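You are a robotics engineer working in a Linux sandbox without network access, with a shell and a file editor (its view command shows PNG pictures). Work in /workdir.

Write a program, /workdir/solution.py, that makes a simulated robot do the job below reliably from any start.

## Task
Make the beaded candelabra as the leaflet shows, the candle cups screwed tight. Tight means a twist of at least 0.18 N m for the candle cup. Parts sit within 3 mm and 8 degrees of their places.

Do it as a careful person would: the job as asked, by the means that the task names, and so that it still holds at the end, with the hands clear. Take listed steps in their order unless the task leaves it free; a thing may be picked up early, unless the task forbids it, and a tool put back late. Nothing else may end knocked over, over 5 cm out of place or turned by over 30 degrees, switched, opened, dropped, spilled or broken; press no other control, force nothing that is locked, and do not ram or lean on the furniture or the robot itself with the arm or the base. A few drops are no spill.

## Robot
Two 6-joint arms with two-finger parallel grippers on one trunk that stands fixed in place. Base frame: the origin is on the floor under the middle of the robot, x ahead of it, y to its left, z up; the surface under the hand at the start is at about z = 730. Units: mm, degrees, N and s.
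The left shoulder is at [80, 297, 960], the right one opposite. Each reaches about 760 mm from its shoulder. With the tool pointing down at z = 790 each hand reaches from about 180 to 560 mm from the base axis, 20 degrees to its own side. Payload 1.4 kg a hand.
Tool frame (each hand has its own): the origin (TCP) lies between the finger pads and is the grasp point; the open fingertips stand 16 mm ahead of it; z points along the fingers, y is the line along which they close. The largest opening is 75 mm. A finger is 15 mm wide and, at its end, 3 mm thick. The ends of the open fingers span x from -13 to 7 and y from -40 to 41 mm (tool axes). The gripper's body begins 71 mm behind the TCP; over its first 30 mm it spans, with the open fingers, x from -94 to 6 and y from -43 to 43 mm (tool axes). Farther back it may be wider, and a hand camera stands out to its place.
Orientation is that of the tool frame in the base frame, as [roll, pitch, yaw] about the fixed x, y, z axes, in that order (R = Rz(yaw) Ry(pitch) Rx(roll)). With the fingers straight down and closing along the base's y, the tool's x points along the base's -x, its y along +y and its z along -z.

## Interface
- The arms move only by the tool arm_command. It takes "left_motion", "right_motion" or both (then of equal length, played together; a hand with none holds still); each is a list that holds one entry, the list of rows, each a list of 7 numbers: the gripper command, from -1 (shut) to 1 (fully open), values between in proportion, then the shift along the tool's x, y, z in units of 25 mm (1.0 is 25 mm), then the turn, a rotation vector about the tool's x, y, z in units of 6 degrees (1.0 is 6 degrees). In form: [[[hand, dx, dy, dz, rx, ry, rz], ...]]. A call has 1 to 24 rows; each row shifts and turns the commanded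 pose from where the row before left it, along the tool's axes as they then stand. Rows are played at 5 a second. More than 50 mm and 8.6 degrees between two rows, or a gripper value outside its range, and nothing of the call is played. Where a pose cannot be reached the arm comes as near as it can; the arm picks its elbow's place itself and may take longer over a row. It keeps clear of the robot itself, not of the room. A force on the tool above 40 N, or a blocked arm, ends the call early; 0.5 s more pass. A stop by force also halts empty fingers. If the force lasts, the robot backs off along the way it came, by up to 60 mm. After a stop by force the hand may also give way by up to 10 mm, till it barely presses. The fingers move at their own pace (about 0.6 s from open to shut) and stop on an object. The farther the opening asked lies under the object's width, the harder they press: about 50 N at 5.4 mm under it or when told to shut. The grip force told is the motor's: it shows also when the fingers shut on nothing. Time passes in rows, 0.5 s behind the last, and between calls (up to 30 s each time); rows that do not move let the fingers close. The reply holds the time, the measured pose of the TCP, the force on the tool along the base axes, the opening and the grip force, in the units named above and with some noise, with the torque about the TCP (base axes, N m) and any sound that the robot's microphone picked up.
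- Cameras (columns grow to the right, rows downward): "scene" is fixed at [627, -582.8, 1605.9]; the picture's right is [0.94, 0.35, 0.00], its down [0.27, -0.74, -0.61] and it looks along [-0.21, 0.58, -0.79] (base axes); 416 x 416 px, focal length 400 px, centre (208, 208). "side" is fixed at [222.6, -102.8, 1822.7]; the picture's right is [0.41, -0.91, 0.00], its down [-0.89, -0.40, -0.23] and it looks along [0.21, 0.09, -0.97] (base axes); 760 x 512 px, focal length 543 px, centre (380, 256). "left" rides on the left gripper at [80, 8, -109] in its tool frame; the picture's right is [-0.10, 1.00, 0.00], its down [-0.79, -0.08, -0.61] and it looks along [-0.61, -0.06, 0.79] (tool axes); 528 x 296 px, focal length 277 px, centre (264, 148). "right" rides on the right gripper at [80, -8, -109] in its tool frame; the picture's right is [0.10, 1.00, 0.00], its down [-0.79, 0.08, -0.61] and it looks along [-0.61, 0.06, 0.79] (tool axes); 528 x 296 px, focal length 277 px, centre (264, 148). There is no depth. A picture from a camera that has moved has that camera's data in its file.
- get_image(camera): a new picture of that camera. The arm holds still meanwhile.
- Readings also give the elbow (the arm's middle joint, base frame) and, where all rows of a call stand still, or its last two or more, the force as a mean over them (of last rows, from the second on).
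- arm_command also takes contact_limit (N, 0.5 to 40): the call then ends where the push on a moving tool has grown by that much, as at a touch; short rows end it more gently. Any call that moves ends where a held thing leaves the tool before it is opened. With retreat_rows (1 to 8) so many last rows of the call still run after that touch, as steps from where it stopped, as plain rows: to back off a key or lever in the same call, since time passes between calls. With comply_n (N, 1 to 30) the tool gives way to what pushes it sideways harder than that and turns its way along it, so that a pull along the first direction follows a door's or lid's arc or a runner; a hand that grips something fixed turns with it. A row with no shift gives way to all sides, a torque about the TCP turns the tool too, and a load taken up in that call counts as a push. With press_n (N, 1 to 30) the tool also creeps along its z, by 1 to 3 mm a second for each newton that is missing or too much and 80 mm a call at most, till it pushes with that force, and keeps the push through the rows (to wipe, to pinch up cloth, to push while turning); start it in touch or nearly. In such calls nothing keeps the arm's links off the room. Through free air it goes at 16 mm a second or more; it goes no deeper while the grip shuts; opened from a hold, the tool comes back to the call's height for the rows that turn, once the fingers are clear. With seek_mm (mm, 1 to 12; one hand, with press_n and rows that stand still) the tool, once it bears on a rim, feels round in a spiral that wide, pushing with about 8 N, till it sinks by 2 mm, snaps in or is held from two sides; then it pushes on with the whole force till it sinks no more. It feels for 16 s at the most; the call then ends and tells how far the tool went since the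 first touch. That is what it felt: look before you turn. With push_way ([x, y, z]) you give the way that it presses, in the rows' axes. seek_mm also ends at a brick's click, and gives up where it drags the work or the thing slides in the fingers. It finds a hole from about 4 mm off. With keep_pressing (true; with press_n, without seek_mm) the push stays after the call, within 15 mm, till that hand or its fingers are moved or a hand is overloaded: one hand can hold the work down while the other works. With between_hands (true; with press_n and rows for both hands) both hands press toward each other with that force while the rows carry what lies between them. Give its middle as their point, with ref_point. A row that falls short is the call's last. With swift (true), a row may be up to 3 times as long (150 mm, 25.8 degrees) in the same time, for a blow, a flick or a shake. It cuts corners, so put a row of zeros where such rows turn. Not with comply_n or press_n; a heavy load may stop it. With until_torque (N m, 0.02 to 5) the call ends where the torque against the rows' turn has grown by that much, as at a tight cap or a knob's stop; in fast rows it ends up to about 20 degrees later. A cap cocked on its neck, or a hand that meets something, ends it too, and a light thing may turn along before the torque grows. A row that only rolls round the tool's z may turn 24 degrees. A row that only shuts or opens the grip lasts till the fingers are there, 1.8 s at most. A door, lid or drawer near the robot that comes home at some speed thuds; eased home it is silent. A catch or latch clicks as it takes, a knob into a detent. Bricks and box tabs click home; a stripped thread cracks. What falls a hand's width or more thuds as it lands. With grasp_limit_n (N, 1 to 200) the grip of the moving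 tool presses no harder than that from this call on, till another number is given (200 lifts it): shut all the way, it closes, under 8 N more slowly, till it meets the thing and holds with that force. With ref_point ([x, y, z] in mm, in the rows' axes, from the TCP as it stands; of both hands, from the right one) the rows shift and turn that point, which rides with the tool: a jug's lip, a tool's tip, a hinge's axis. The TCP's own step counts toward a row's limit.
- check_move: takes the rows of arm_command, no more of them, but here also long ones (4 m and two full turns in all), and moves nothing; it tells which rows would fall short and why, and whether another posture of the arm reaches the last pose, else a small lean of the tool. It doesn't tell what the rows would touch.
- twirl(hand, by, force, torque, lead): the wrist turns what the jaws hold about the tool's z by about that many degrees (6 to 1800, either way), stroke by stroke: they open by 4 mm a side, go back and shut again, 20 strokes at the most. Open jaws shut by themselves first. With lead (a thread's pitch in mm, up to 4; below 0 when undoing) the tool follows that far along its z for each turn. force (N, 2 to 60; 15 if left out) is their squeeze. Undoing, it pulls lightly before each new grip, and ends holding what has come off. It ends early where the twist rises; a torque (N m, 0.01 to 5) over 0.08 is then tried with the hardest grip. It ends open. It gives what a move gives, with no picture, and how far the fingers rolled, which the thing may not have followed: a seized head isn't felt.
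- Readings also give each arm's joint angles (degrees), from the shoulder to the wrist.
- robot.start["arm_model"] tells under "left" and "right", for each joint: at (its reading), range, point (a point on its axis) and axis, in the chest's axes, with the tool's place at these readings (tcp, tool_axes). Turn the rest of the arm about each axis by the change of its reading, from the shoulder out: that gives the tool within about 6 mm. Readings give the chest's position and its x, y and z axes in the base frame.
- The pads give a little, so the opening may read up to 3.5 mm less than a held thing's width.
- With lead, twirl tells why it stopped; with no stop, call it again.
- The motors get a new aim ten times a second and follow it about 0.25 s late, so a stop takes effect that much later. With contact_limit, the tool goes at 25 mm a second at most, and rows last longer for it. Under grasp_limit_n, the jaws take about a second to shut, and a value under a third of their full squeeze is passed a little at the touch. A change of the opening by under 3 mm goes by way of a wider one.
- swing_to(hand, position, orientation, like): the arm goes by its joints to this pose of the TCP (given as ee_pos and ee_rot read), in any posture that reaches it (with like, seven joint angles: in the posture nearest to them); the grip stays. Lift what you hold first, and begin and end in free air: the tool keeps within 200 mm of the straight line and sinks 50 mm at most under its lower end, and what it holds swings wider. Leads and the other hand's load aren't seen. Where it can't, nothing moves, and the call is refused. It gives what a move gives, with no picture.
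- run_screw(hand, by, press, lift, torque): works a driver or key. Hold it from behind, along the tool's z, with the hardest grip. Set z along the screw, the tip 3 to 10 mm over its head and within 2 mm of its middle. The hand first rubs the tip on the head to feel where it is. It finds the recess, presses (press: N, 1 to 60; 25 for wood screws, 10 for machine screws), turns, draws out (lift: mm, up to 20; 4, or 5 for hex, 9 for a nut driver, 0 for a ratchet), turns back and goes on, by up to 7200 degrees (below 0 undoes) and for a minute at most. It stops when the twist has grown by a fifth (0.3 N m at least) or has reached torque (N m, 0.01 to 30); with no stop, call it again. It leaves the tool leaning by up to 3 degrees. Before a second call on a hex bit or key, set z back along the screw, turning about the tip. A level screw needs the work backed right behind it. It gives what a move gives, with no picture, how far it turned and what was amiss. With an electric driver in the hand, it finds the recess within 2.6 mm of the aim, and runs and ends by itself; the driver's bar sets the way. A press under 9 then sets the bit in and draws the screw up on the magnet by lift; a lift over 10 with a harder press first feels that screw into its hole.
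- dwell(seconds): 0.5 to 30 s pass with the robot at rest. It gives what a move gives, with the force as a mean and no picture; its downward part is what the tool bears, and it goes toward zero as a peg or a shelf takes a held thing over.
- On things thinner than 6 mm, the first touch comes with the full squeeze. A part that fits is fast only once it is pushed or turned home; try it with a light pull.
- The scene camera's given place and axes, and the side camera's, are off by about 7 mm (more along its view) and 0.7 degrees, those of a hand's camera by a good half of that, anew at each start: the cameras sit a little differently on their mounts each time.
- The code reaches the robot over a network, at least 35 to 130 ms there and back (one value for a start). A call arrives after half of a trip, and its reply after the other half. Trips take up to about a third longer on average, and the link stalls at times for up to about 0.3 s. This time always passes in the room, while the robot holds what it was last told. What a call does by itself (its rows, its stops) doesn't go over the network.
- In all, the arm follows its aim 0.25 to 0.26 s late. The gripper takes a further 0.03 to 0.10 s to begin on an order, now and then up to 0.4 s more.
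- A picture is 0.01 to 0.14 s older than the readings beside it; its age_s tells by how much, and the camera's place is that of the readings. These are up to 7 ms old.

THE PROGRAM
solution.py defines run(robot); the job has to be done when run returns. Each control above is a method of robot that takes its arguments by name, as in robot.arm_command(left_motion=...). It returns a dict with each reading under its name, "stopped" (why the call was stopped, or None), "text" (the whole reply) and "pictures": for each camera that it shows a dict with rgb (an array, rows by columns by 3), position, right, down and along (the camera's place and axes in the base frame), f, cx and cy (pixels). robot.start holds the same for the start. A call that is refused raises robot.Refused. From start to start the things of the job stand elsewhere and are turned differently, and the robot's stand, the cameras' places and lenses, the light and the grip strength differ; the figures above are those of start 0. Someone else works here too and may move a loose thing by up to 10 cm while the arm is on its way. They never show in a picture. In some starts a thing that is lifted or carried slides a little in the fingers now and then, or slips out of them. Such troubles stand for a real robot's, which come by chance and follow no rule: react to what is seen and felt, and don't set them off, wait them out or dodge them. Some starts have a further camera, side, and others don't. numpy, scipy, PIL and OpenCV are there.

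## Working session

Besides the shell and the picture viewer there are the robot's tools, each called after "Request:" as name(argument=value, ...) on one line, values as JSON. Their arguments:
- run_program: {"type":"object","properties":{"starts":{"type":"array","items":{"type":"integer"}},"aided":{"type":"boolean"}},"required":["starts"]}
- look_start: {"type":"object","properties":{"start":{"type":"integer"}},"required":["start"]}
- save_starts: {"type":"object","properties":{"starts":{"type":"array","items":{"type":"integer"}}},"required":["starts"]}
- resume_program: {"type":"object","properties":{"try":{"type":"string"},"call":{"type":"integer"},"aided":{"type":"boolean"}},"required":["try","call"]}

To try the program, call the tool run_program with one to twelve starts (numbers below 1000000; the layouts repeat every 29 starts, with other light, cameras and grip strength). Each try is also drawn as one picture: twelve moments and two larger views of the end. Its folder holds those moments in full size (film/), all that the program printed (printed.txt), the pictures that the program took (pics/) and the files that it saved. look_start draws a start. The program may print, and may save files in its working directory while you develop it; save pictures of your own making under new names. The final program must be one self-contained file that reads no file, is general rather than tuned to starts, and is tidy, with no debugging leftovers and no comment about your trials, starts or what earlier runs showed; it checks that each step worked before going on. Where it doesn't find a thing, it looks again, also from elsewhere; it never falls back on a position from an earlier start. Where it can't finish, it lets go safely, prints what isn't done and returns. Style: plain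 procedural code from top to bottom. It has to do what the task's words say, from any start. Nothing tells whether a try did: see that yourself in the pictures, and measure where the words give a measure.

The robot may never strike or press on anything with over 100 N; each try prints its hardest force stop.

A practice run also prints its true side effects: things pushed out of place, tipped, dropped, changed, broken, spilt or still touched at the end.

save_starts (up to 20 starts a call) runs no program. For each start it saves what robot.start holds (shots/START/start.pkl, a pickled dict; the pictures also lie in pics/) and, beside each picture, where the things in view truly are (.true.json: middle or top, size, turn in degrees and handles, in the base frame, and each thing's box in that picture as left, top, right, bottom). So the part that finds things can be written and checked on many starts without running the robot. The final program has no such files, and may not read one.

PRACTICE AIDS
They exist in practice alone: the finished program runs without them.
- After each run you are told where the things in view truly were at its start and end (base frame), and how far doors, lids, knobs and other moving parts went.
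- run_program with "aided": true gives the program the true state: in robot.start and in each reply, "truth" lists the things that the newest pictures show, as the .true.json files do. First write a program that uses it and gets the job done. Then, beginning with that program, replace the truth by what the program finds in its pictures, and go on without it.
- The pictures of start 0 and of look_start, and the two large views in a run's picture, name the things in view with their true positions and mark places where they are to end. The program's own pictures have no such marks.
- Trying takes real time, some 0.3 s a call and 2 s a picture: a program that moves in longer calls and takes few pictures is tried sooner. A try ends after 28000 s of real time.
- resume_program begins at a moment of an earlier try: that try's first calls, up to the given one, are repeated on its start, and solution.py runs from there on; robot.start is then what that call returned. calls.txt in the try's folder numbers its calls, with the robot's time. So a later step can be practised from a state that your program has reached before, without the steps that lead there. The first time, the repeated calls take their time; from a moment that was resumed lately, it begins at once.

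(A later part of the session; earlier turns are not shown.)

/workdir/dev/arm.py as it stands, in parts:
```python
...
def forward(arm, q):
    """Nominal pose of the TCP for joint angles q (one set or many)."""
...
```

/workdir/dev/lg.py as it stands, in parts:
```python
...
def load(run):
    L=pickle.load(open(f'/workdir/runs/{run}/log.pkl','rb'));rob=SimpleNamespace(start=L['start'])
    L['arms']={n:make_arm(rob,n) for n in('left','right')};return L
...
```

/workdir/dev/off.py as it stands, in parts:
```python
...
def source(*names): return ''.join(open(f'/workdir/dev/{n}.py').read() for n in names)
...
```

```bash
cd /workdir && cat dev/x3.py dev/dbg.py dev/mk.py; for s in 1 3 5 6; do echo "=== $s"; cut -c1-220 runs/013_start$s/out.txt | grep -v '^ *play' | head -70; done
```

```text
def raw(arm): return np.array(arm.reply[arm.name+'_joint angles'])
def a_turn2(r,arm,place,heading,tilt,offset,pace=8,**k):
    if k:
        p,R=pose_now(arm);d=p+about(2,heading_of(R))@offset-place
        say('   raw',raw(arm),'aim',inverse(arm,*arm.aim))
        if np.linalg.norm(d)>7:
            take_view(arm);play(arm,[arm.aim]*5);p,R=pose_now(arm)
            say(f'   ODD v{len(LOG)-1}',p+about(2,heading_of(R))@offset-place,raw(arm),arm.reply[arm.name+'_wrist_force'],arm.reply['text'][-200:])
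    STATE.turn=(arm,place,tilt,offset)
wrap('turn_cup',a_turn2)
def experiment(robot):
    job=cached(robot);job.letdowns=[]
    say(robot.start['arm_model']['left'])
    if not fit_part(job,'cup',0): return
    arm,place,tilt,offset=STATE.turn;radial=bearing(arm,place)
    line(arm,place-about(2,radial)@offset,attitude(radial,tilt));shut_jaws(arm)
    for k in list(range(1,15)):
        h=radial-2*k;follow(arm,[(place-about(2,h)@offset,attitude(h,tilt))]*3)
        p,R=pose_now(arm);F,M=(np.array(arm.reply[arm.name+x]) for x in('_wrist_force','_moment'))
        say(f'TORQUE {2*k} {radial-heading_of(R):.1f} Mz {M[2]+np.cross(-about(2,h)@offset/1000,F)[2]:.2f}',M*100,F)
    open_jaws(arm,38);say('FREE',np.array(arm.reply[arm.name+'_moment'])*100);withdraw(arm,10,35);inspect(job,arm,'cup',0)


# ======== development logging
import pickle,sys,time,traceback,copy
np.set_printoptions(precision=1,suppress=True,linewidth=220,sign=' ')
LOG=[];CALLS=[];FILE=open('out.txt','w');STATE=SimpleNamespace(t=0,job=None,n=0,truth=None)
NAME={'blue':'blue','gree':'green','red ':'red','oran':'orange','whit':'white','drip':'dish','cand':'cup'}
def say(*a): print(f'{STATE.t:6.1f} #{STATE.n}',*a,file=FILE,flush=True)
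class Spy:
    def __init__(s,robot): s.robot=robot;s.start=robot.start;s.Refused=robot.Refused
    def arm_command(s,**k):
        r=s.robot.arm_command(**k);STATE.t=r['time'];STATE.n+=1
        extra=[l for l in r['text'].split('\n') if not l.startswith(('left','right','time','chest','stopped'))]
        if extra: say('TEXT',extra)
        return r
    def get_image(s,**k):
        r=s.robot.get_image(**k);STATE.n+=1;STATE.truth=r.get('truth');STATE.pic=r['pictures'][k['camera']];return r
def true_of(kind,c):
    T=[x for x in STATE.truth or [] if NAME.get(x['name'][:4])==kind]
    x=min(T,key=lambda x:np.linalg.norm(x['centre']-c),default=None)
    return '' if x is None or np.linalg.norm(x['centre']-c)>40 else f"err {c-x['centre']} tilt {x['tilt']}"
def snap(job):
    if job is None or not hasattr(job,'parts'): return None
    return dict(base=job.base,tray=job.tray,leaflet=job.leaflet,stacks=copy.deepcopy(job.stacks),held=copy.deepcopy(job.held),parts=[(p.kind,p.centre.copy(),p.axis.copy()) for p in job.parts])
def wrap(name,after):
    f=globals()[name]
    def g(*a,**k):
        r=f(*a,**k);after(r,*a,**k);return r
    globals()[name]=g
def caller(): 
    f=sys._getframe(1);o=[]
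    while f: 
        if f.f_code.co_name not in('g','<lambda>','a_play','a_view','line','swing','follow','<genexpr>','<listcomp>'): o.append(f.f_code.co_name)
        f=f.f_back
    return '<'.join(o[:2])
def a_play(r,arm,poses,**k):
    n=arm.name;CALLS.append(dict(who=caller(),name=n,aim=inverse(arm,*arm.aim),goal=inverse(arm,*poses[-1]) if poses else None,q=joints_now(arm),F=arm.reply[n+'_wrist_force'],M=arm.reply[n+'_moment'],w=width(arm),t=STATE.t,stop=r,k=k))
    if r: say('  stop',caller(),r[:95],'p',pose_now(arm)[0],'F',arm.reply[n+'_wrist_force'],'w',width(arm))
def a_view(v,arm):
    LOG.append(dict(who=caller(),name=arm.name,pic={k:(cv2.imencode('.png',x)[1] if k=='rgb' else x) for k,x in STATE.pic.items()},w=v.opening,errors=arm.errors,truth=STATE.truth,job=snap(STATE.job),t=STATE.t));v.index=len(LOG)-1
def a_cal(r,job,views):
    STATE.job=job;say('calibrated',r,snap(job) and (job.base,job.leaflet,missing(job),[(p.kind,round(float(p.score),2)) for p in job.parts[-3:]]));[say('  ',a.errors) for a in job.arms]
def a_plan(w,job,kind,*rod):
    say('PLAN',w.part.kind if w else (kind if rod else len(kind)),rod,w and f'{w.arm.name} {w.part.centre} h{w.heading:.0f} t{w.tilt} lift {w.lift} cost {w.cost:.1f} onto {w.onto and round(w.onto.heading)}')
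def a_look(r,job,arm,part): say(f' look v{len(LOG)-1}',r and f'{r.score:.2f} moved {r.centre-part.centre} axis {r.axis} {true_of(r.kind,r.centre)}')
def a_take(r,job,way): say(' take',r and f'{r.centre} w {width(way.arm)}')
def a_held(r,view,held):
    p,R=view.tool;say(f' held v{view.index} {r:.2f}',held.centre,'lean',np.degrees((R@held.axis)[:2]),true_of(held.kind,p+R@held.centre))
def a_rod(r,job,view,rod,covers):
    d=r[0]-rod_point(job.base,rod,ROD_TIP[rod]);say(f' rod {r[1]:.2f}',d,'hl',d@about(2,heading_of(view.tool[1])));STATE.tip=r[0]
def a_feel(r,arm,kind,foot,tip,probe):
    p,R=pose_now(arm);say(f' FEEL {kind} {bool(r)}',(p+R@foot-tip)@about(2,heading_of(R)),'F',arm.reply[arm.name+'_wrist_force'])
def a_turn(r,arm,place,heading,tilt,offset,pace=8,**k):
    if k: p,R=pose_now(arm);say(f' stroke t{tilt} to {heading:.0f} at {heading_of(R):.0f}',p+about(2,heading_of(R))@offset-place,'F',arm.reply[arm.name+'_wrist_force'],'M',arm.reply[arm.name+'_moment'],width(arm))
def a_seen(r,job,view,kind,rod): say(f' seen v{view.index} {view.score:.2f}',r and round(r,1),true_of(kind,rod_point(job.base,rod,seat_height(job,kind,rod))))
for n,f in dict(play=a_play,take_view=a_view,calibrate=a_cal,plan_direct=a_plan,plan_shift=a_plan,look_closely=a_look,take=a_take,see_held=a_held,see_rod=a_rod,feel_for_tip=a_feel,see_base=lambda r,job,view,covers=():say(f" base v{view.index} {r:.2f}",job.base,job.base-job.tray),turn_cup=a_turn,height_seen=a_seen,
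    search=lambda r,job,near:say('SEARCHED',near,missing(job),[(p.kind,p.centre,p.axis,round(float(getattr(p,'score',0)),2)) for p in job.parts[-1:]]),
    plan_put=lambda r,job,arm,held:say('PUT',r and (r[0],round(heading_of(r[1])),r[1]@held.axis)),
    screw=lambda r,*a:say('SCREWED',r),fit_part=lambda r,job,kind,rod:say('== FIT',kind,rod,r,f'cpu {time.process_time():.0f}')).items(): wrap(n,f)
real_run=run
def run(robot):
    try: experiment(Spy(robot))
    except Exception: say(traceback.format_exc());print(traceback.format_exc()[-300:])
    finally: pickle.dump(dict(views=LOG,calls=CALLS,start={k:v for k,v in robot.start.items() if k!='truth'}),open('log.pkl','wb'));print('end',STATE.t,STATE.job and STATE.job.stacks)
def experiment(robot): real_run(robot)

# usage: mk.py experiment.py  -> solution.py with logging; which(robot) gives the saved start nearest to this one
import sys,os;sys.path.insert(0,'/workdir/dev');import common
from off import source
K={s:[*common.load(s)[0]['left_ee_pos'],*common.load(s)[0]['right_ee_pos']] for s in range(40)}
extra=''.join(source(n) for n in sys.argv[1:])
if extra: extra+=f'\nKEYS={K}\ndef which(robot): return min(KEYS,key=lambda s:np.linalg.norm(np.array(KEYS[s])-[*robot.start["left_ee_pos"],*robot.start["right_ee_pos"]]))\n'
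s=source('arm','mov','vis','cal','plan','sv','job')+extra
compile(s,'solution.py','exec');open('/workdir/solution.py','w').write(s);print(s.count('\n'),'lines')
if extra:
    import pickle,glob,numpy as np
    C={}
    for f in glob.glob('/workdir/runs/*/cal.pkl'):
        E,base,P,leaf=pickle.load(open(f,'rb'));r=lambda x:np.round(x,2).tolist()
        C[int(f.split('start')[1].split('/')[0])]=(r(E),r(base),[(k,r(c)) for k,c in P],r(leaf))
    open('/workdir/solution.py','a').write(f'''CACHE={C}
def cached(robot):
    E,base,P,leaf=CACHE[which(robot)]
    job=SimpleNamespace(arms=[make_arm(robot,n) for n in("left","right")],busy=None,letdowns=[],held=None,stacks={{r:[] for r in ROD_TIP}},base=np.array(base),tray=np.array(base),leaflet=np.array(leaf),
        parts=[SimpleNamespace(kind=k,centre=np.array(c),axis=UP,failures=0) for k,c in P])
    for a,e in zip(job.arms,E): a.errors=np.array(e);swing(a,station(a,*PARKED))
    STATE.job=job;return job
''')
=== 1
   4.1 #2 {'at': [29.3, 13.26, 0.0, 82.11, 84.55, 90.14, 29.15], 'range': [[-148.0, 173.0], [-88.0, 118.0], [0.0, 0.0], [2.0, 175.0], [-88.0, 88.0], [2.0, 178.0], [-118.0, 118.0]], 'point': [[60.0, 300.0, -40.9], [77.4, 
   4.1 #2 PLAN cup (0,) left [ 443.2 -161.3  756.6] h-50 t38 lift 0 cost 1.0 onto -37
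  10.6 #5  look v0 1.14 moved [-1.  -0.4 -0.6] axis [ 0.  0.  1.] 
  15.9 #9  take [ 6.  -0.  11.9] w 26.6
  20.2 #13  held v1 1.01 [  5.3   0.1  12.1] lean [ 1.4 -1.9] 
  20.2 #13  rod 0.58 [-1.7 -0.9 -0.6] hl [-0.8 -1.7 -0.6]
  26.6 #17   stop feel_for_tip<thread stopped in row 3 (left hand): the force on the tool changed by as much as was asked; the comman p [526.  -56.  921.1] F [-4.7, 4.1, -1.4] w 26.6
  26.6 #17  FEEL cup True [-0.8 -1.  -6.6] F [-4.7, 4.1, -1.4]
  28.2 #18  stroke t38 to -69 at -69 [-0.  -0.5  1.9] F [-6.1, 4.3, 1.4] M [-0.02, 0.0, 0.04] 26.6
  28.2 #18    raw [ 33.3  53.6   0.   43.9  47.3  68.9 -23.8] aim [-33.3  53.7  44.2  47.2 -21.2  24.5]
  38.3 #25  stroke t50 to -93 at -93 [ 2.8 -3.2  5.7] F [-4.9, 2.1, 3.2] M [0.09, 0.0, 0.06] 25.8
  38.3 #25    raw [ 28.1  59.2   0.   36.2  54.1  45.1 -48.6] aim [-28.1  58.8  37.6  54.3 -44.3  49.1]
  39.9 #27    ODD v3 [ 0.7 -1.7  1.5] [ 28.1  59.5   0.   36.3  54.7  45.1 -48.7] [-6.5, 4.2, -0.1] ]
right_elbow: [116.0, -321.7, 1221.0]
left joints allow a turn about the tool's z of: [70.0, -10.0]
chest position: [-0.1, -0.2, 960.1]
chest axes: [[1.0, 0.0, 0.0], [0.0, 1.0, 0.0], [0.0, 0.0, 1.0]]
  48.6 #31  stroke t50 to -93 at -93 [ 3.5 -2.6  5.2] F [-4.8, 1.5, 3.4] M [0.08, -0.05, 0.08] 25.8
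  48.6 #31    raw [ 28.1  58.9   0.   36.8  53.7  45.4 -48.5] aim [-28.1  58.8  37.7  54.2 -44.3  49.1]
  57.8 #35  stroke t50 to -93 at -93 [ 1.8 -0.4 -1.2] F [-6.0, 2.6, 0.2] M [-0.18, -0.02, 0.09] 26.2
  57.8 #35    raw [ 28.   59.4   0.   37.   54.2  45.5 -49.1] aim [-28.1  58.8  37.8  54.1 -44.3  49.1]
  66.8 #39  stroke t50 to -93 at -93 [ 5.1 -2.6  6.9] F [-4.0, 1.0, 0.5] M [0.16, -0.16, 0.04] 26.2
  66.8 #39    raw [ 28.   59.9   0.   34.8  54.8  45.3 -49.2] aim [-28.1  58.8  38.   54.  -44.3  49.1]
  68.4 #41    ODD v4 [ 2.4 -0.4 -0.1] [ 27.9  60.4   0.   34.9  55.7  45.4 -49.3] [-6.3, 2.9, -0.5] ]
right_elbow: [116.0, -321.7, 1221.0]
left joints allow a turn about the tool's z of: [70.0, -10.0]
chest position: [-0.1, -0.2, 960.1]
chest axes: [[1.0, 0.0, 0.0], [0.0, 1.0, 0.0], [0.0, 0.0, 1.0]]
  77.3 #45  stroke t50 to -93 at -93 [ 3.5 -2.   5.5] F [-4.5, 1.9, 2.1] M [0.08, 0.0, 0.07] 26.6
  77.3 #45    raw [ 28.1  59.1   0.   36.5  54.   45.7 -48.3] aim [-28.1  58.7  38.1  53.9 -44.3  49.1]
  86.6 #49  stroke t50 to -93 at -93 [ 0.9 -1.4  1.4] F [-6.3, 2.6, 0.1] M [-0.18, 0.1, 0.0] 26.6
  86.6 #49    raw [ 28.   58.4   0.   38.9  52.7  45.3 -48. ] aim [-28.1  58.7  38.2  53.9 -44.3  49.1]
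  95.5 #53  stroke t50 to -93 at -93 [ 2.4 -1.9  3.7] F [-4.1, 0.7, 0.5] M [0.0, 0.02, 0.07] 26.6
  95.5 #53    raw [ 27.9  58.6   0.   38.3  52.7  44.8 -48.2] aim [-28.1  58.7  38.3  53.8 -44.3  49.1]
 104.4 #57  stroke t50 to -93 at -93 [ 2.5 -1.8  2.9] F [-5.3, 3.2, 1.9] M [0.09, 0.19, 0.03] 26.2
 104.4 #57    raw [ 28.   58.1   0.   39.3  51.8  45.2 -47.8] aim [-28.1  58.7  38.4  53.7 -44.3  49.1]
 113.4 #61  stroke t50 to -93 at -93 [ 2.3 -1.4  3.2] F [-3.9, 0.4, 0.0] M [0.12, 0.2, 0.09] 25.8
 113.4 #61    raw [ 27.8  58.3   0.   39.1  52.1  44.8 -48.2] aim [-28.1  58.7  38.5  53.6 -44.3  49.1]
 122.4 #65  stroke t50 to -93 at -93 [ 0.7 -0.1  0.3] F [-5.0, 1.1, -0.3] M [0.03, 0.17, 0.08] 25.8
 122.4 #65    raw [ 28.   57.6   0.   41.   51.3  45.5 -47.9] aim [-28.1  58.7  38.6  53.5 -44.3  49.1]
 131.4 #69  stroke t50 to -93 at -93 [ 1.6 -0.4  0.7] F [-0.6, -1.0, -0.9] M [0.08, 0.18, 0.06] 25.8
 131.4 #69    raw [ 27.9  57.9   0.   40.4  51.4  45.3 -48.3] aim [-28.1  58.6  38.7  53.4 -44.3  49.1]
 144.0 #74  stroke t50 to -93 at -93 [ 1.8  0.5  2.1] F [6.9, -3.8, 2.9] M [0.34, 0.23, 0.04] 26.2
 144.0 #74    raw [ 27.8  58.2   0.   39.6  52.2  45.2 -48.4] aim [-28.1  58.6  38.8  53.3 -44.3  49.1]
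 156.2 #78   stop turn_cup<screw stopped in row 21 (left hand): the torque grew by the amount asked; the commanded pose is now t p [524.9 -54.7 917.2] F [1.0, 1.9, 4.1] w 25.5
 156.2 #78  stroke t50 to -93 at -57 [-0.3 -1.5  2.1] F [1.0, 1.9, 4.1] M [0.08, 0.03, -0.25] 25.5
 156.2 #78    raw [33.3 38.7  0.  77.8 13.1 71.8 -9.6] aim [-33.3  38.7  77.8  13.1 -18.1   9.6]
 162.2 #82   stop turn_cup<screw stopped in row 3 (left hand): the torque grew by the amount asked; the commanded pose is now th p [525.5 -55.4 916.5] F [-4.4, 3.8, 0.0] w 25.5
 162.2 #82  stroke t50 to -93 at 14 [ 2.2  2.4  1.5] F [-4.4, 3.8, 0.0] M [-0.16, -0.24, -0.21] 25.5
 162.2 #82    raw [  46.1   53.5    0.    48.7   44.6  132.4   53.5] aim [-46.1  53.4  48.7  44.6  42.4 -53.5]
 166.6 #85 SCREWED True
 166.6 #86  base v5 0.64 [523.1 -55.1  -3.4] [-8.   1.  -3.5]
 166.6 #86  seen v5 0.95 1.3 
 166.6 #86 == FIT cup 0 True cpu 3
 170.0 #89 TORQUE 2 1.0 Mz 0.22 [  6.   2.  21.] [-1.4 -1.1  1.5]
 171.2 #90 TORQUE 4 2.6 Mz 0.43 [23. -7. 42.] [-2.5 -1.1  1.3]
 172.3 #91 TORQUE 6 3.7 Mz 0.56 [ 12.   4.  55.] [-1.  -1.1  3. ]
 173.5 #92 TORQUE 8 5.4 Mz 0.50 [-6. -2. 50.] [-2.4  1.   1.3]
 174.7 #93 TORQUE 10 7.3 Mz 0.50 [-12.  -2.  49.] [-3.6  1.6  1.2]
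 175.9 #94 TORQUE 12 9.3 Mz 0.51 [-7. -3. 50.] [-3.9  2.1  0.5]
 177.0 #95 TORQUE 14 11.7 Mz 0.42 [-16.  -6.  41.] [-4.5  2.  -0.6]
 178.2 #96 TORQUE 16 13.7 Mz 0.42 [-8. -4. 41.] [-3.4  1.9  0.2]
 179.4 #97 TORQUE 18 15.6 Mz 0.45 [ 1. -3. 44.] [-3.5  2.1  1.4]
 180.6 #98 TORQUE 20 18.5 Mz 0.21 [-1.  1. 20.] [-3.4  1.4  2.7]
 181.8 #99 TORQUE 22 21.4 Mz 0.00 [  0.  13.   0.] [-1.3  1.4  1.7]
 182.9 #100 TORQUE 24 22.7 Mz 0.26 [-1. -7. 25.] [-4.8  1.8  0.6]
 184.1 #101 TORQUE 26 24.1 Mz 0.33 [ 29.   5.  32.] [-1.7 -0.3  3.8]
 185.3 #102 TORQUE 28 25.6 Mz 0.48 [14. -9. 47.] [-3.9  1.2 -0.2]
 186.4 #103 FREE [-1.  2.  3.]
 187.6 #105  base v6 0.33 [523.1 -55.1  -3.4] [-8.   1.  -3.5]
=== 3
   3.3 #2 {'at': [30.9, 15.52, 0.0, 90.94, 73.34, 89.78, 30.76], 'range': [[-148.0, 173.0], [-88.0, 118.0], [0.0, 0.0], [2.0, 175.0], [-88.0, 88.0], [2.0, 178.0], [-118.0, 118.0]], 'point': [[60.0, 300.0, -40.9], [77.1, 
   3.3 #2 PLAN cup (0,) left [ 431.9 -188.   756.9] h-53 t32 lift 0 cost 1.0 onto -28
   9.8 #5  look v0 1.12 moved [ 1.   0.8 -0.3] axis [ 0.  0.  1.] 
  15.1 #9  take [ 4.5 -0.  11.2] w 26.3
  19.4 #13  held v1 0.91 [ 3.3 -0.5  9.9] lean [ 2.  -1.2] 
  19.4 #13  rod 0.48 [-1.9 -1.4 -0.5] hl [-1.  -2.1 -0.5]
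  25.7 #17   stop feel_for_tip<thread stopped in row 3 (left hand): the force on the tool changed by as much as was asked; the comman p [ 529.4   44.7  919.2] F [2.8, -0.1, 2.5] w 25.9
  25.7 #17  FEEL cup True [ 1.1  0.1 -5.9] F [2.8, -0.1, 2.5]
  27.7 #18  stroke t32 to -84 at -83 [-0.8 -0.1  2.1] F [-2.5, 1.0, 3.2] M [0.2, 0.36, 0.04] 25.9
  27.7 #18    raw [ 23.4  51.    0.   45.9  63.   61.4 -53.1] aim [-23.4  51.8  44.9  63.8 -28.6  54.1]
  39.5 #25  stroke t38 to -93 at -92 [ 0.6 -0.7 -0. ] F [-6.5, 2.1, 0.6] M [-0.18, 0.17, 0.04] 26.3
  39.5 #25    raw [ 21.2  53.4   0.   42.4  67.5  53.2 -64. ] aim [-21.2  53.2  42.7  67.5 -36.9  64.4]
  50.0 #29  stroke t38 to -93 at -92 [ 0.6  0.1  1.3] F [6.5, -2.0, 4.0] M [0.21, 0.35, 0.07] 26.3
  50.0 #29    raw [ 21.1  53.2   0.   42.6  67.4  52.9 -64. ] aim [-21.2  53.2  42.9  67.4 -36.9  64.4]
  60.3 #33  stroke t38 to -93 at -92 [ 1.  -0.5  1.7] F [-0.1, 0.2, -0.1] M [-0.07, 0.17, 0.03] 26.3
  60.3 #33    raw [ 21.1  53.3   0.   42.4  67.5  52.7 -64. ] aim [-21.2  53.2  43.   67.3 -36.9  64.4]
  70.0 #37  stroke t38 to -93 at -92 [ 1.2  0.4 -0.6] F [-4.9, 0.7, -0.2] M [0.0, 0.14, 0.05] 26.3
  70.0 #37    raw [ 21.1  53.7   0.   42.2  67.7  53.  -64.4] aim [-21.2  53.2  43.1  67.2 -36.9  64.4]
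  80.0 #41  stroke t38 to -93 at -92 [ 1.  -0.4  1.8] F [3.8, -3.2, 2.8] M [0.04, 0.3, 0.07] 26.6
  80.0 #41    raw [ 21.   52.9   0.   43.5  66.7  52.6 -64. ] aim [-21.2  53.1  43.2  67.2 -36.9  64.4]
  90.1 #45  stroke t38 to -93 at -92 [ 1.4 -0.8  2.7] F [5.1, -2.0, 4.5] M [0.31, 0.36, 0.07] 25.5
  90.1 #45    raw [ 21.   53.    0.   43.1  66.8  52.4 -64.1] aim [-21.2  53.1  43.3  67.1 -36.9  64.4]
 100.2 #49  stroke t38 to -93 at -93 [ 0.3 -1.1  1.8] F [-4.9, 0.8, 0.4] M [-0.06, 0.16, 0.02] 26.6
 100.2 #49    raw [ 21.   52.7   0.   44.1  66.2  52.2 -64.4] aim [-21.2  53.1  43.4  67.  -36.9  64.4]
 110.4 #53  stroke t38 to -93 at -93 [ 1.1 -1.4 -0.4] F [-5.6, 0.4, -0.6] M [-0.25, 0.17, -0.03] 25.5
 110.4 #53    raw [ 21.1  53.8   0.   42.4  67.3  52.4 -64.4] aim [-21.2  53.1  43.5  66.9 -36.9  64.4]
 120.7 #57  stroke t38 to -93 at -93 [ 1.3 -1.4 -0.8] F [-7.1, -1.8, -0.4] M [0.12, 0.14, 0.04] 26.6
 120.7 #57    raw [ 21.1  54.    0.   42.3  67.4  52.4 -64.9] aim [-21.2  53.1  43.6  66.8 -36.9  64.4]
 134.5 #62  stroke t38 to -93 at -93 [ 1.1 -2.1  0.1] F [-5.2, -0.4, 0.4] M [-0.07, 0.15, 0.04] 25.5
 134.5 #62    raw [ 21.1  53.6   0.   42.9  66.8  52.1 -64.6] aim [-21.2  53.1  43.7  66.7 -36.9  64.4]
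 148.4 #67   stop turn_cup<screw stopped in row 6 (left hand): the torque grew by the amount asked; the commanded pose is now th p [ 528.1   45.3  916.9] F [1.3, 0.0, 2.3] w 26.6
 148.4 #67  stroke t38 to -93 at -80 [-2.  -1.1  0.9] F [1.3, 0.0, 2.3] M [0.15, -0.15, -0.02] 26.6
 148.4 #67    raw [ 22.   44.9   0.   59.1  51.5  57.1 -48.8] aim [-22.   44.8  59.2  51.4 -32.9  48.8]
 155.0 #71   stop turn_cup<screw stopped in row 2 (left hand): the torque grew by the amount asked; the commanded pose is now th p [ 529.4   47.4  917.5] F [-4.9, 5.5, -0.8] w 25.9
 155.0 #71  stroke t38 to -93 at 36 [ 1.4  5.8  1.8] F [-4.9, 5.5, -0.8] M [-0.04, -0.12, -0.07] 25.9
 155.0 #71    raw [  35.3   53.2    0.    43.3   67.6  125.6   69. ] aim [-35.3  53.1  43.3  67.5  35.6 -68.9]
 159.5 #74 SCREWED True
 159.5 #75  base v3 0.65 [523.   47.1  -2.5] [-8.5  2.  -3. ]
 159.5 #75  seen v3 0.81 2.1 
 159.5 #75 == FIT cup 0 True cpu 3
 162.8 #78 TORQUE 2 0.2 Mz 0.27 [ 11. -11.  27.] [-2.9  0.4 -0.6]
 164.0 #79 TORQUE 4 1.7 Mz 0.38 [-3. -9. 38.] [-1.8 -0.2  0.3]
 165.2 #80 TORQUE 6 3.0 Mz 0.48 [  3.   4.  47.] [-0.1 -2.2  0.6]
 166.3 #81 TORQUE 8 5.0 Mz 0.56 [ 10. -10.  56.] [-1.5 -0.2  0.4]
 167.5 #82 TORQUE 10 6.6 Mz 0.61 [ 25.   1.  61.] [-0.2 -1.7  3.8]
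 168.7 #83 TORQUE 12 8.9 Mz 0.66 [ 14.   0.  65.] [-3.7 -0.9  2.1]
 169.8 #84 TORQUE 14 10.4 Mz 0.66 [  9.   4.  66.] [-1.2 -0.6  3.4]
 171.0 #85 TORQUE 16 12.0 Mz 0.75 [16. -2. 74.] [-2.3 -1.3  3. ]
 172.1 #86 TORQUE 18 14.5 Mz 0.60 [ 9. -3. 59.] [-4.5  1.5  2.1]
 173.3 #87 TORQUE 20 16.3 Mz 0.67 [13. -5. 66.] [-4.   0.1  1.3]
 174.4 #88 TORQUE 22 19.5 Mz 0.39 [-2. -5. 38.] [-4.2  2.2  0.8]
 175.6 #89 TORQUE 24 21.7 Mz 0.33 [ 1. -7. 32.] [-4.1  2.2  0.6]
 176.8 #90 TORQUE 26 23.7 Mz 0.45 [10. -8. 44.] [-2.2 -0.9  2.2]
 177.9 #91 TORQUE 28 25.7 Mz 0.36 [ 3. -7. 35.] [-4.5  0.6  0.6]
 179.1 #92 FREE [ 3.  2.  5.]
 180.2 #94  base v4 0.54 [514.5  49.6  -5.5] [-17.    4.5  -6. ]
 180.2 #94  seen v4 1.02 2.0 
=== 5
   3.1 #2 {'at': [20.13, 19.25, 0.0, 86.03, 74.69, 89.86, 20.04], 'range': [[-148.0, 173.0], [-88.0, 118.0], [0.0, 0.0], [2.0, 175.0], [-88.0, 88.0], [2.0, 178.0], [-118.0, 118.0]], 'point': [[60.0, 300.0, -40.9], [78.8,
   3.1 #2 PLAN cup (0,) right [ 397.1 -414.5  748. ] h-19 t32 lift 0 cost 1.0 onto 27
   5.4 #4  look v0 0.98 moved [ 1.2  0.   0.4] axis [ 0.  0.  1.] 
  10.7 #8  take [ 4.6 -0.  12.2] w 26.5
  14.7 #11  held v1 1.08 [  2.9   0.   13. ] lean [ 1.4  0.9] 
  14.7 #11  rod 0.58 [-0.5  0.9 -0.9] hl [-0.   1.  -0.9]
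  20.8 #15   stop feel_for_tip<thread stopped in row 3 (right hand): the force on the tool changed by as much as was asked; the comma p [527.6 -54.9 922.1] F [-2.5, -1.7, -2.8] w 26.5
  20.8 #15  FEEL cup True [ 0.   0.8 -5. ] F [-2.5, -1.7, -2.8]
  22.8 #16  stroke t32 to -28 at -28 [-10.4  -4.1 -14.5] F [3.6, 2.6, -8.0] M [-0.28, 0.03, 0.02] 26.5
  22.8 #16    raw [  31.6   64.3    0.    24.    82.5  117.1   58.9] aim [ 31.7  61.4  26.9  78.3 -27.8  59.1]
  24.5 #18    ODD v2 [ 1.8  5.7  4.8] [  31.9   62.6    0.    23.6   79.2  117.3   58.2] [2.5, 5.5, 9.2] w: [276.0, -164.8, 1081.0]
right joints allow a turn about the tool's z of: [50.0, 0.0]
chest position: [-0.3, 0.0, 959.8]
chest axes: [[1.0, 0.0, 0.0001], [0.0, 1.0, -0.0001], [-0.0001, 0.0001, 1.0]]
  35.6 #26 SCREWED False
  35.6 #27  base v4 0.37 [519.3 -46.2   3.3] [-12.5   8.5   3. ]
  35.6 #27  seen v4 0.26 None 
  36.9 #29  base v5 0.58 [526.8 -46.2  -1.7] [-5.   8.5 -2. ]
  36.9 #29  seen v5 0.00 None 
  38.6 #31  base v6 0.66 [526.8 -46.2  -1.7] [-5.   8.5 -2. ]
  38.6 #31  seen v6 0.00 None 
  40.9 #33  base v7 0.61 [526.8 -46.2  -1.7] [-5.   8.5 -2. ]
  40.9 #33  seen v7 0.00 None 
 129.6 #108 SEARCHED [526.8 -46.2 739. ] {'cup': 1} [('orange', array([ 372.7,  190.4,  738.5]), array([ 0.,  0.,  1.]), 0.0)]
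 129.6 #108 == FIT cup 0 False cpu 6
=== 6
   3.7 #2 {'at': [-33.69, 4.54, 0.0, 103.82, 71.41, 90.59, -33.42], 'range': [[-148.0, 173.0], [-88.0, 118.0], [0.0, 0.0], [2.0, 175.0], [-88.0, 88.0], [2.0, 178.0], [-118.0, 118.0]], 'point': [[60.0, 300.0, -40.9], [76.
   3.7 #2 PLAN cup (0,) left [ 595.   216.4  756.8] h-9 t32 lift 0 cost 1.0 onto -28
   6.8 #4  look v0 1.14 moved [ 0.1  0.6 -0.6] axis [ 0.  0.  1.] 
  12.7 #8  take [  5.4   0.   11.6] w 25.9
  16.9 #12  held v1 0.92 [ 4.5 -0.3 11.9] lean [ 2.2 -0.7] 
  16.9 #12  rod 0.49 [-0.2 -0.  -1.4] hl [-0.2 -0.1 -1.4]
  24.1 #16   stop feel_for_tip<thread stopped in row 3 (left hand): the force on the tool changed by as much as was asked; the comman p [ 530.3   46.7  921.6] F [-3.0, 1.7, -1.2] w 25.9
  24.1 #16  FEEL cup True [-0.3 -0.3 -5. ] F [-3.0, 1.7, -1.2]
  26.0 #17  stroke t32 to -77 at -77 [ -7.7   3.3 -13.3] F [5.4, -3.8, -3.9] M [0.09, -0.01, 0.08] 25.9
  26.0 #17    raw [ 23.8  60.8   0.   31.1  74.1  65.6 -52.2] aim [-23.7  59.2  31.8  71.9 -24.6  52.4]
  27.9 #19    ODD v2 [ 1.9 -1.4  3.4] [ 23.7  59.3   0.   31.   71.9  65.2 -52.3] [3.4, -1.6, 7.8] _elbow: [115.8, -323.0, 1221.0]
left joints allow a turn about the tool's z of: [60.0, -10.0]
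chest position: [-0.2, -0.0, 960.0]
chest axes: [[1.0, 0.0, 0.0001], [0.0, 1.0, 0.0], [-0.0001, 0.0, 1.0]]
  40.5 #26  stroke t43 to -92 at -92 [-5.8  0.3 -3.7] F [-1.2, 1.0, 0.1] M [-0.22, -0.01, 0.07] 25.3
  40.5 #26    raw [ 19.8  65.4   0.   22.9  81.9  48.9 -70.2] aim [-19.9  62.3  28.1  77.5 -40.1  70.5]
  50.4 #31 SCREWED False
  50.4 #32  base v4 0.34 [532.3  45.8  -0.2] [ 0.  0.  0.]
  50.4 #32  seen v4 0.09 None 
  51.8 #34  base v5 0.58 [532.3  45.8  -0.2] [ 0.  0.  0.]
  51.8 #34  seen v5 0.00 None 
  53.6 #36  base v6 0.59 [532.3  45.8  -0.2] [ 0.  0.  0.]
  53.6 #36  seen v6 0.00 None 
  56.2 #38  base v7 0.66 [532.3  45.8  -0.2] [ 0.  0.  0.]
  56.2 #38  seen v7 0.00 None 
  77.8 #55 SEARCHED [ 532.3   45.8  739. ] {} [('cup', array([ 528.7,  404.7,  743. ]), array([ 0.,  1.,  0.]), 0.68)]
  77.8 #55 PLAN cup (0,) right [649.5 -34.6 756.8] h24 t38 lift 0 cost 0.5 onto 36
  82.3 #58  look v16 1.08 moved [-0.3  1.7 -0.4] axis [ 0.  0.  1.] 
  88.1 #62  take [ 2.8 -0.  10.6] w 26.7
  92.7 #66  held v17 0.70 [ 3.8 -3.  10.6] lean [-0.3  2.3] 
  92.7 #66  rod 0.32 [ 0.1 -1.  -5.2] hl [-0.5 -0.9 -5.2]
  92.7 #66  base v17 0.42 [ 529.8   36.8    0.3] [-2.5 -9.   0.5]
  92.7 #66  rod 0.42 [ 0.1  0.1  0.1] hl [ 0.2  0.   0.1]
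 100.2 #70  FEEL cup False [-23.3  12.7 -29.8] F [2.9, 1.5, -0.6]
 103.2 #73  held v18 0.68 [ 2.7 -0.  11.6] lean [ 2.3  2.6] 
 103.2 #73  rod 0.43 [ 3.  -2.  -0.3] hl [ 1.2 -3.4 -0.3]
 103.2 #73  base v18 0.42 [ 539.8   34.3    5.3] [  7.5 -11.5   5.5]
 103.2 #73  rod 0.42 [ 0.2 -0.3 -0.1] hl [-0.  -0.4 -0.1]
 110.3 #77  FEEL cup False [-11.5  -2.8 -18.5] F [1.4, 0.5, 1.7]
 113.0 #80  held v19 0.81 [  2.3   0.2  12.1] lean [ 4.3  5.5] 
 113.0 #80  rod 0.31 [-2.5 -1.5 -4.7] hl [-2.9  0.2 -4.7]
 113.0 #80  base v19 0.41 [ 536.3   38.3    3.8] [ 4.  -7.5  4. ]
 113.0 #80  rod 0.42 [ 0.5  0.4 -0.3] hl [ 0.6  0.  -0.3]
 120.5 #84  FEEL cup False [21.5 25.8 -8. ] F [-5.3, -1.4, 1.8]
 123.7 #87  held v20 0.79 [  2.7   0.1  11.8] lean [ 0.5  0.6] 
 123.7 #87  rod 0.14 [ 2.8 -3.4 -0.1] hl [ 0.2 -4.4 -0.1]
 123.7 #87  base v20 0.35 [ 522.3   27.3   12.8] [-10.  -18.5  13. ]
 123.7 #87  rod 0.35 [ 0.5 -0.4  0.4] hl [ 0.2 -0.6  0.4]
 131.9 #91  FEEL cup False [50.  -4.1 19. ] F [-3.6, -3.4, 21.7]
 136.3 #94  held v21 0.77 [  2.3   0.3  12.2] lean [-1.1 -0. ] 
 136.3 #94  rod 0.13 [-1.3  2.8  4. ] hl [ 0.6  3.   4. ]
 136.3 #94  base v21 0.29 [ 522.3   27.3   12.8] [-10.  -18.5  13. ]
 136.3 #94  rod 0.13 [-1.3  2.8  4. ] hl [ 0.6  3.   4. ]
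 136.3 #95  held v22 0.77 [  2.1   0.2  12.5] lean [-1.  0.] 
 136.3 #95 PUT (array([305.7,  -5.5, 758.8]), 50, array([-0., -0.,  1.]))
 140.7 #98  held v23 0.89 [  2.    0.1  12.9] lean [-1.4 -0.6] 
 143.9 #100   stop sink<put_down stopped in row 3 (right hand): the force on the tool changed by as much as was asked; the comma p [303.9  -4.8 768.2] F [-3.5, -3.6, 6.4] w 26.7
 146.5 #102 PLAN cup (0,) right [ 308.4    0.8  748. ] h50 t32 lift 0 cost 0.5 onto 35
 148.2 #104  look v24 None
 153.5 #110 SEARCHED [ 308.4    0.8  748. ] {} [('cup', array([282.7, -53.4, 748. ]), array([ 0.,  0.,  1.]), 0.56)]
 153.5 #110  take None
 153.5 #110 PLAN cup (0,) right [282.7 -53.4 748. ] h48 t32 lift 0 cost 0.5 onto 35
 156.9 #112  look v28 None
 167.7 #119 SEARCHED [282.7 -53.4 748. ] {} [('cup', array([ 337.1,    8.9,  743.4]), array([-1. , -0.3,  0. ]), 0.75)]
 167.7 #119  take None
 167.7 #119 PLAN cup (0,) left [ 638.9  153.9  757. ] h-14 t32 lift 0 cost 0.5 onto -31
 173.4 #122  look v32 1.07 moved [ 0.7 -0.3 -0.5] axis [ 0.  0.  1.] 
 179.2 #126  take [ 4.9 -0.  11.9] w 26.1
 184.0 #130  held v33 1.04 [  2.6   0.2  13. ] lean [ 1.  -1.7] 
 184.0 #130  rod 0.01 [-2.7 -2.6 -2.1] hl [-1.  -3.6 -2.1]
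```

```bash
cd /workdir && for s in 11 15 16 18 21 27 31 36; do echo "=== $s"; grep -E 'PLAN|FEEL|SCREWED|ODD|base v|seen|stop' runs/013_start$s/out.txt | grep -v 'stop feel_for' | cut -c1-130 | sed 's/stopped in row/row/; s/the commanded pose.*//' | head -16; grep -E 'raw' runs/013_start$s/out.txt | sed -n '1p;2p' | cut -c1-140;  grep TORQUE runs/013_start$s/out.txt | awk '{printf "%s/%s ",$5,$7}'; echo; done
```

```text
=== 11
   4.2 #2 PLAN cup (0,) left [ 341.6   66.2  747.8] h-40 t32 lift 0 cost 1.0 onto -28
  23.4 #16  FEEL cup True [ 0.7  0.3 -7.9] F [2.4, -0.9, 5.0]
 147.6 #66   stop turn_cup<screw row 5 (left hand): the torque grew by the amount asked; 
 154.1 #70   stop turn_cup<screw row 2 (left hand): the torque grew by the amount asked; 
 158.7 #73 SCREWED True
 158.7 #74  base v3 0.57 [527.   44.2  -0.9] [-3.5 -1.  -1. ]
 158.7 #74  seen v3 0.79 0.6 
 180.3 #93  base v4 0.44 [524.   49.2 -11.9] [ -6.5   4.  -12. ]
 180.3 #93  seen v4 0.91 -0.7 
  25.4 #17    raw [ 23.3  57.1   0.   33.7  72.6  61.5 -57.3] aim [-23.3  57.   34.6  72.  -28.6  57.8]
  37.0 #24    raw [ 21.   60.    0.   30.3  76.4  53.2 -67.7] aim [-21.   59.8  30.9  76.  -36.9  68.3]
1.2/0.12 2.8/0.05 4.8/0.19 6.5/0.13 8.0/0.32 9.1/0.46 11.1/0.56 12.7/0.58 14.6/0.63 16.3/0.69 17.8/0.75 19.4/0.73 22.5/0.64 23.5/0.77 
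=== 15
   2.8 #2 PLAN cup (0,) left [ 450.2   81.4  756.5] h-29 t32 lift 0 cost 1.0 onto -23
  21.7 #16  FEEL cup True [-1.7  0.8 -6.1] F [-3.1, 2.0, -0.9]
 142.0 #66   stop turn_cup<screw row 5 (left hand): the torque grew by the amount asked; 
 148.8 #70   stop turn_cup<screw row 3 (left hand): the torque grew by the amount asked; 
 153.2 #73 SCREWED True
 153.2 #74  base v3 0.66 [528.4  94.8  -2.6] [-3. -1. -3.]
 153.2 #74  seen v3 0.96 1.0 
 174.7 #93  base v4 0.61 [515.4 101.2 -11.1] [-16.    5.5 -11.5]
 174.7 #93  seen v4 1.04 1.2 
  24.2 #17    raw [ 18.6  47.3   0.   50.9  66.   60.9 -65.6] aim [-18.6  47.2  51.8  65.6 -29.6  66.2]
  36.0 #24    raw [ 18.7  47.2   0.   51.9  65.   60.9 -65.4] aim [-18.7  47.3  51.6  65.5 -29.6  66.2]
0.7/0.28 2.0/0.25 3.3/0.39 4.9/0.53 6.5/0.58 8.4/0.66 10.5/0.64 12.0/0.68 13.8/0.70 15.2/0.80 17.3/0.78 19.4/0.74 21.7/0.70 23.9/0.62 
=== 16
   2.6 #2 PLAN cup (0,) left [ 325.8  212.5  747.9] h-18 t32 lift 0 cost 1.0 onto -28
  10.8 #8   stop withdraw<take out of reach p [ 310.4  218.2  795.3] F [2.4, -0.5, -1.7] w 26.5
  21.0 #15  FEEL cup False [ 0.4  1.4 -0.3] F [1.8, -0.5, 5.4]
  29.4 #22  FEEL cup True [-0.8  0.7 -6.3] F [-3.1, 1.6, -1.7]
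 150.5 #72   stop turn_cup<screw row 7 (left hand): the torque grew by the amount asked; 
 157.3 #76   stop turn_cup<screw row 2 (left hand): the torque grew by the amount asked; 
 161.8 #79 SCREWED True
 161.8 #80  base v4 0.63 [ 531.5   44.1    0. ] [ 0.  0.  0.]
 161.8 #80  seen v4 0.96 1.2 
 183.2 #99  base v5 0.62 [527.5  43.6  -2.5] [-4.  -0.5 -2.5]
 183.2 #99  seen v5 1.01 0.9 
  10.8 #8   stop withdraw<take out of reach p [ 310.4  218.2  795.3] F [2.4, -0.5, -1.7] w 26.5
  31.5 #23    raw [ 24.5  50.1   0.   46.2  62.6  63.7 -55.3] aim [-24.5  50.2  46.3  62.8 -26.4  56.1]
0.1/0.26 0.7/0.48 2.3/0.57 4.1/0.67 6.1/0.61 8.2/0.55 10.5/0.50 12.4/0.48 14.6/0.45 17.7/0.24 20.0/0.10 21.7/0.24 22.9/0.46 24.7/0.50 
=== 18
   2.9 #2 PLAN cup (0,) left [ 507.4  312.8  756.7] h2 t38 lift 0 cost 1.0 onto -28
  20.2 #15  FEEL cup True [-1.2  0.2 -5.9] F [-3.1, 1.4, -0.8]
 142.3 #64   stop turn_cup<screw row 24 (left hand): the torque grew by the amount asked; 
 149.1 #68   stop turn_cup<screw row 3 (left hand): the torque grew by the amount asked; 
 153.6 #71 SCREWED True
 153.6 #72  base v3 0.63 [529.3  43.9  -3.3] [-3.  -1.  -3.5]
 153.6 #72  seen v3 0.94 1.2 
 174.6 #91  base v4 0.50 [530.8  54.9 -20.8] [ -1.5  10.  -21. ]
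 174.6 #91  seen v4 1.00 1.8 
  22.5 #16    raw [ 21.   61.9   0.   26.8  79.   54.1 -65.6] aim [-21.   60.4  30.   76.7 -36.4  65.7]
  34.1 #23    raw [ 21.1  60.6   0.   29.2  77.2  53.7 -65.6] aim [-21.1  59.5  31.3  76.  -36.3  65.3]
0.3/0.40 1.4/0.46 3.3/0.56 4.9/0.61 6.1/0.73 8.2/0.71 10.8/0.55 11.8/0.76 14.9/0.57 16.9/0.53 18.7/0.49 19.6/0.77 22.9/0.37 24.4/0.50 
=== 21
   3.5 #2 PLAN cup (0,) right [ 482.9 -137.7  756.6] h21 t38 lift 0 cost 1.1 onto 42
  21.4 #16  FEEL cup True [-0.4 -0.1 -6.4] F [2.4, -0.7, 6.8]
 161.1 #80   stop turn_cup<screw row 19 (right hand): the torque grew by the amount asked; 
 166.6 #84   stop turn_cup<screw row 2 (right hand): the torque grew by the amount asked; 
 168.2 #86    ODD v3 [-6.1  6.6  2.4] [ 22.7  58.1   0.   39.7  49.9  52.  -42.9] [0.3, 1.5, -1.4] ]
 172.3 #89 SCREWED True
 172.3 #90  base v4 0.48 [567.7  -2.8 -11.8] [-13.   1. -12.]
 172.3 #90  seen v4 0.96 0.6 
 193.1 #109  base v5 0.45 [566.2   3.2 -13.3] [-14.5   7.  -13.5]
 193.1 #109  seen v5 1.00 -0.6 
  23.0 #17    raw [  33.4   59.9    0.    32.1   54.3  109.8   27.2] aim [ 33.4  58.9  34.8  52.5 -19.7  27.4]
  33.9 #24    raw [  37.4   61.7    0.    32.    54.7  128.2   45.6] aim [ 37.4  60.6  33.8  54.2 -38.   46.2]
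0.4/0.27 1.5/0.46 4.1/0.34 5.7/0.37 7.9/0.29 10.2/0.20 12.9/0.12 15.1/0.12 16.7/0.21 17.9/0.38 19.6/0.57 21.5/0.60 23.2/0.61 24.9/0.56 
=== 27
   2.8 #2 PLAN cup (0,) left [429.5 -38.4 756.6] h-42 t32 lift 0 cost 1.0 onto -33
  22.6 #16  FEEL cup True [ 0.4  0.6 -7.6] F [3.8, -1.6, 5.4]
 105.9 #52   stop turn_cup<screw row 10 (left hand): the held thing left the tool; 
 107.6 #54    ODD v3 [-8.7 -0.9 -2.9] [32.2 31.2  0.  91.   8.5 84.8 -2. ] [-0.5, -1.1, -0.6] right_elbow: [117.0, -322.9, 1220.9]
 117.7 #60    ODD v4 [ 6.   3.2  3.1] [ 22.   60.    0.   34.5  66.1  41.8 -64.9] [-1.1, 2.2, 0.4] ]
 130.1 #66    ODD v5 [ 8.1  8.1  2.8] [ 21.9  60.    0.   34.1  66.8  43.3 -65.7] [4.1, 4.7, 5.5] t_elbow: [117.0, -322.9, 1220.9]
 139.7 #71 SCREWED False
 139.7 #72  base v6 0.54 [540.3  -5.6  -6.8] [ 9.  -1.5 -7. ]
 139.7 #72  seen v6 0.87 1.9 
  24.2 #17    raw [ 28.9  57.1   0.   34.9  63.1  67.2 -37.3] aim [-28.8  57.8  34.   63.7 -22.9  38.2]
  35.8 #24    raw [ 22.4  60.7   0.   32.9  68.1  40.9 -65. ] aim [-22.4  61.3  32.2  68.8 -49.1  65.9]

=== 31
   4.1 #2 PLAN cup (0,) right [441.9 -34.7 756.8] h35 t32 lift 0 cost 1.0 onto 27
  23.2 #16  FEEL cup True [ 0.8  0.8 -4.7] F [-2.1, -0.3, -0.3]
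 143.3 #66   stop turn_cup<screw row 7 (right hand): the torque grew by the amount asked; 
 150.6 #70   stop turn_cup<screw row 3 (right hand): the torque grew by the amount asked; 
 155.7 #73 SCREWED True
 155.7 #74  base v3 0.62 [530.5 -52.    0.7] [-1.   3.   0.5]
 155.7 #74  seen v3 0.98 0.0 
 176.4 #93  base v4 0.42 [517.  -52.   -7.8] [-14.5   3.   -8. ]
 176.4 #93  seen v4 0.94 2.8 
  25.4 #17    raw [  33.7   56.4    0.    34.9   74.3  120.7   67.1] aim [ 33.6  56.5  34.8  74.6 -30.   68. ]
  36.8 #24    raw [  33.4   55.5    0.    37.3   72.4  119.9   66.1] aim [ 33.3  55.3  37.6  72.5 -29.9  67.1]
-0.1/0.22 1.1/0.34 2.3/0.47 4.6/0.41 7.1/0.30 9.0/0.31 11.5/0.30 14.2/0.12 15.3/0.31 16.5/0.44 18.0/0.63 19.8/0.61 21.6/0.73 24.1/0.59 
=== 36
   3.1 #2 PLAN cup (0,) right [ 445.4 -259.3  756.7] h6 t32 lift 0 cost 1.0 onto 27
  21.1 #16  FEEL cup True [ 0.8  0.9 -5.4] F [-1.4, -0.2, 0.0]
  66.0 #38    ODD v3 [ 1.7 -2.4  7.2] [  34.2   57.6    0.    34.1   74.5  126.7   64.3] [1.3, 3.6, 10.2] _elbow: [261.2, -163.1, 
 132.7 #65    ODD v4 [ 2.1 -2.9  9.6] [  34.4   57.9    0.    33.7   74.6  127.3   63.8] [2.3, 2.5, 10.0] _elbow: [261.0, -162.1, 
 146.0 #70   stop turn_cup<screw row 5 (right hand): the torque grew by the amount asked; 
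 147.6 #72    ODD v5 [ 1.2 -0.6  9.3] [  33.2   44.2    0.    59.8   50.3  119.6   41.7] [0.5, 1.5, 2.2] _elbow: [231.1, -188.0, 1
 154.2 #76   stop turn_cup<screw row 3 (right hand): the torque grew by the amount asked; 
 155.8 #78    ODD v6 [  0.3   3.1  10.1] [ 20.   56.7   0.   36.   72.8  53.  -65.9] [-1.7, -1.4, -6.0] t_elbow: [286.0, -218.0, 1
 160.8 #81 SCREWED True
 160.8 #82  base v7 0.59 [531.4 -55.3  -0.2] [ 0.  0.  0.]
 160.8 #82  seen v7 0.98 1.8 
 181.9 #101  base v8 0.51 [518.4 -45.3  -8.2] [-13.  10.  -8.]
 181.9 #101  seen v8 1.01 0.6 
  23.4 #17    raw [  32.    55.9    0.    36.3   71.8  117.5   54.7] aim [ 32.1  56.8  35.2  72.6 -27.4  55.8]
  34.8 #24    raw [  34.2   58.2    0.    33.5   75.6  126.3   63.8] aim [ 34.2  58.8  32.7  75.6 -35.4  65.1]
0.7/0.26 1.7/0.36 3.4/0.50 4.9/0.50 7.3/0.45 8.6/0.60 10.0/0.67 11.4/0.67 13.7/0.75 15.3/0.68 17.9/0.62 20.0/0.60 22.5/0.57 23.9/0.59 
```

```bash
cd /workdir && cat > dev/w15.py <<'E'
import pickle,glob,sys,numpy as np
sys.path.insert(0,'/workdir/dev');import common
from off import source
exec(source('arm'))
np.set_printoptions(precision=1,suppress=True,linewidth=200)
rows=[]
for f in sorted(glob.glob('/workdir/runs/01[23]_start*/log.pkl')):
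    L=pickle.load(open(f,'rb'))
    arm=SimpleNamespace(shoulder=np.zeros(3))
    for c in L['calls']:
        if c['stop'] is None or 'reach' in c['stop']:
            d=forward(arm,c['q'])[0]-forward(arm,c['aim'])[0]
            rows.append((c['who'],c['aim'][2],np.linalg.norm(d),f[14:26],c['t']))
for who in sorted({r[0].split('<')[0] for r in rows}):
    R=np.array([r[1:3] for r in rows if r[0].split('<')[0]==who])
    print(who,len(R))
    for lo,hi in((0,28),(28,33),(33,38),(38,43),(43,50),(50,60),(60,80),(80,180)):
        m=(R[:,0]>=lo)&(R[:,0]<hi)
        if m.any(): print(f'   {lo}-{hi}: n{m.sum()} med {np.median(R[m,1]):.1f} max {R[m,1].max():.1f}',end=';')
    print()
E
python3 dev/w15.py
```

```text
a_turn2 12
   0-28: n1 med 7.3 max 7.3;   28-33: n1 med 4.1 max 4.1;   33-38: n7 med 7.5 max 11.7;   38-43: n1 med 0.1 max 0.1;   50-60: n1 med 0.1 max 0.1;   80-180: n1 med 0.2 max 0.2;
cached 24
   80-180: n24 med 1.3 max 3.3;
experiment 135
   60-80: n114 med 3.4 max 10.1;   80-180: n21 med 2.3 max 2.8;
feel_for_tip 107
   33-38: n1 med 3.9 max 3.9;   38-43: n6 med 3.9 max 6.5;   43-50: n9 med 2.5 max 6.7;   50-60: n21 med 2.7 max 13.9;   60-80: n48 med 1.9 max 75.3;   80-180: n22 med 2.4 max 70.0;
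open_jaws 238
   0-28: n1 med 3.6 max 3.6;   28-33: n38 med 1.9 max 5.5;   33-38: n58 med 2.3 max 7.8;   38-43: n20 med 1.3 max 2.8;   43-50: n29 med 1.9 max 4.0;   50-60: n21 med 1.4 max 3.1;   60-80: n45 med 1.7 max 3.9;   80-180: n26 med 1.6 max 4.5;
put_down 15
   60-80: n1 med 0.9 max 0.9;   80-180: n14 med 2.0 max 3.6;
screw 16
   60-80: n7 med 1.8 max 3.3;   80-180: n9 med 1.5 max 3.6;
shut_jaws 243
   0-28: n2 med 3.2 max 5.5;   28-33: n36 med 3.2 max 21.3;   33-38: n62 med 2.0 max 18.9;   38-43: n33 med 1.8 max 5.0;   43-50: n13 med 1.7 max 2.7;   50-60: n19 med 1.8 max 3.2;   60-80: n27 med 2.2 max 13.3;   80-180: n51 med 1.6 max 4.6;
sink 35
   43-50: n3 med 2.3 max 4.6;   50-60: n2 med 3.1 max 3.5;   60-80: n16 med 2.1 max 3.2;   80-180: n14 med 1.8 max 4.0;
steer 202
   28-33: n2 med 6.8 max 12.2;   33-38: n5 med 2.2 max 2.9;   38-43: n14 med 2.0 max 3.8;   43-50: n10 med 2.1 max 19.4;   50-60: n38 med 1.8 max 10.9;   60-80: n60 med 1.6 max 37.4;   80-180: n73 med 1.9 max 64.8;
survey 90
   50-60: n12 med 1.7 max 2.6;   60-80: n24 med 1.7 max 4.2;   80-180: n54 med 1.2 max 4.2;
take 67
   0-28: n1 med 6.2 max 6.2;   33-38: n1 med 2.5 max 2.5;   38-43: n2 med 2.0 max 2.4;   43-50: n3 med 1.6 max 3.1;   50-60: n3 med 1.1 max 1.5;   60-80: n9 med 1.7 max 3.0;   80-180: n48 med 1.6 max 3.6;
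thread 75
   33-38: n9 med 2.8 max 11.1;   38-43: n2 med 1.9 max 3.3;   43-50: n10 med 1.3 max 3.5;   50-60: n20 med 1.8 max 11.9;   60-80: n23 med 1.2 max 11.5;   80-180: n11 med 2.0 max 3.3;
travel 417
   0-28: n4 med 6.0 max 11.1;   28-33: n4 med 2.0 max 4.4;   33-38: n6 med 2.8 max 3.7;   38-43: n7 med 1.9 max 2.7;   43-50: n7 med 3.2 max 5.1;   50-60: n36 med 1.8 max 8.1;   60-80: n125 med 2.0 max 12.5;   80-180: n228 med 1.9 max 12.8;
turn_cup 354
   0-28: n3 med 9.7 max 17.8;   28-33: n73 med 2.4 max 17.5;   33-38: n117 med 2.2 max 19.3;   38-43: n50 med 1.6 max 6.9;   43-50: n30 med 2.0 max 3.3;   50-60: n30 med 1.9 max 5.4;   60-80: n41 med 2.4 max 7.7;   80-180: n10 med 5.3 max 49.4;
withdraw 143
   43-50: n2 med 4.9 max 5.7;   50-60: n7 med 2.6 max 5.8;   60-80: n25 med 1.6 max 4.2;   80-180: n109 med 1.7 max 17.5;
```

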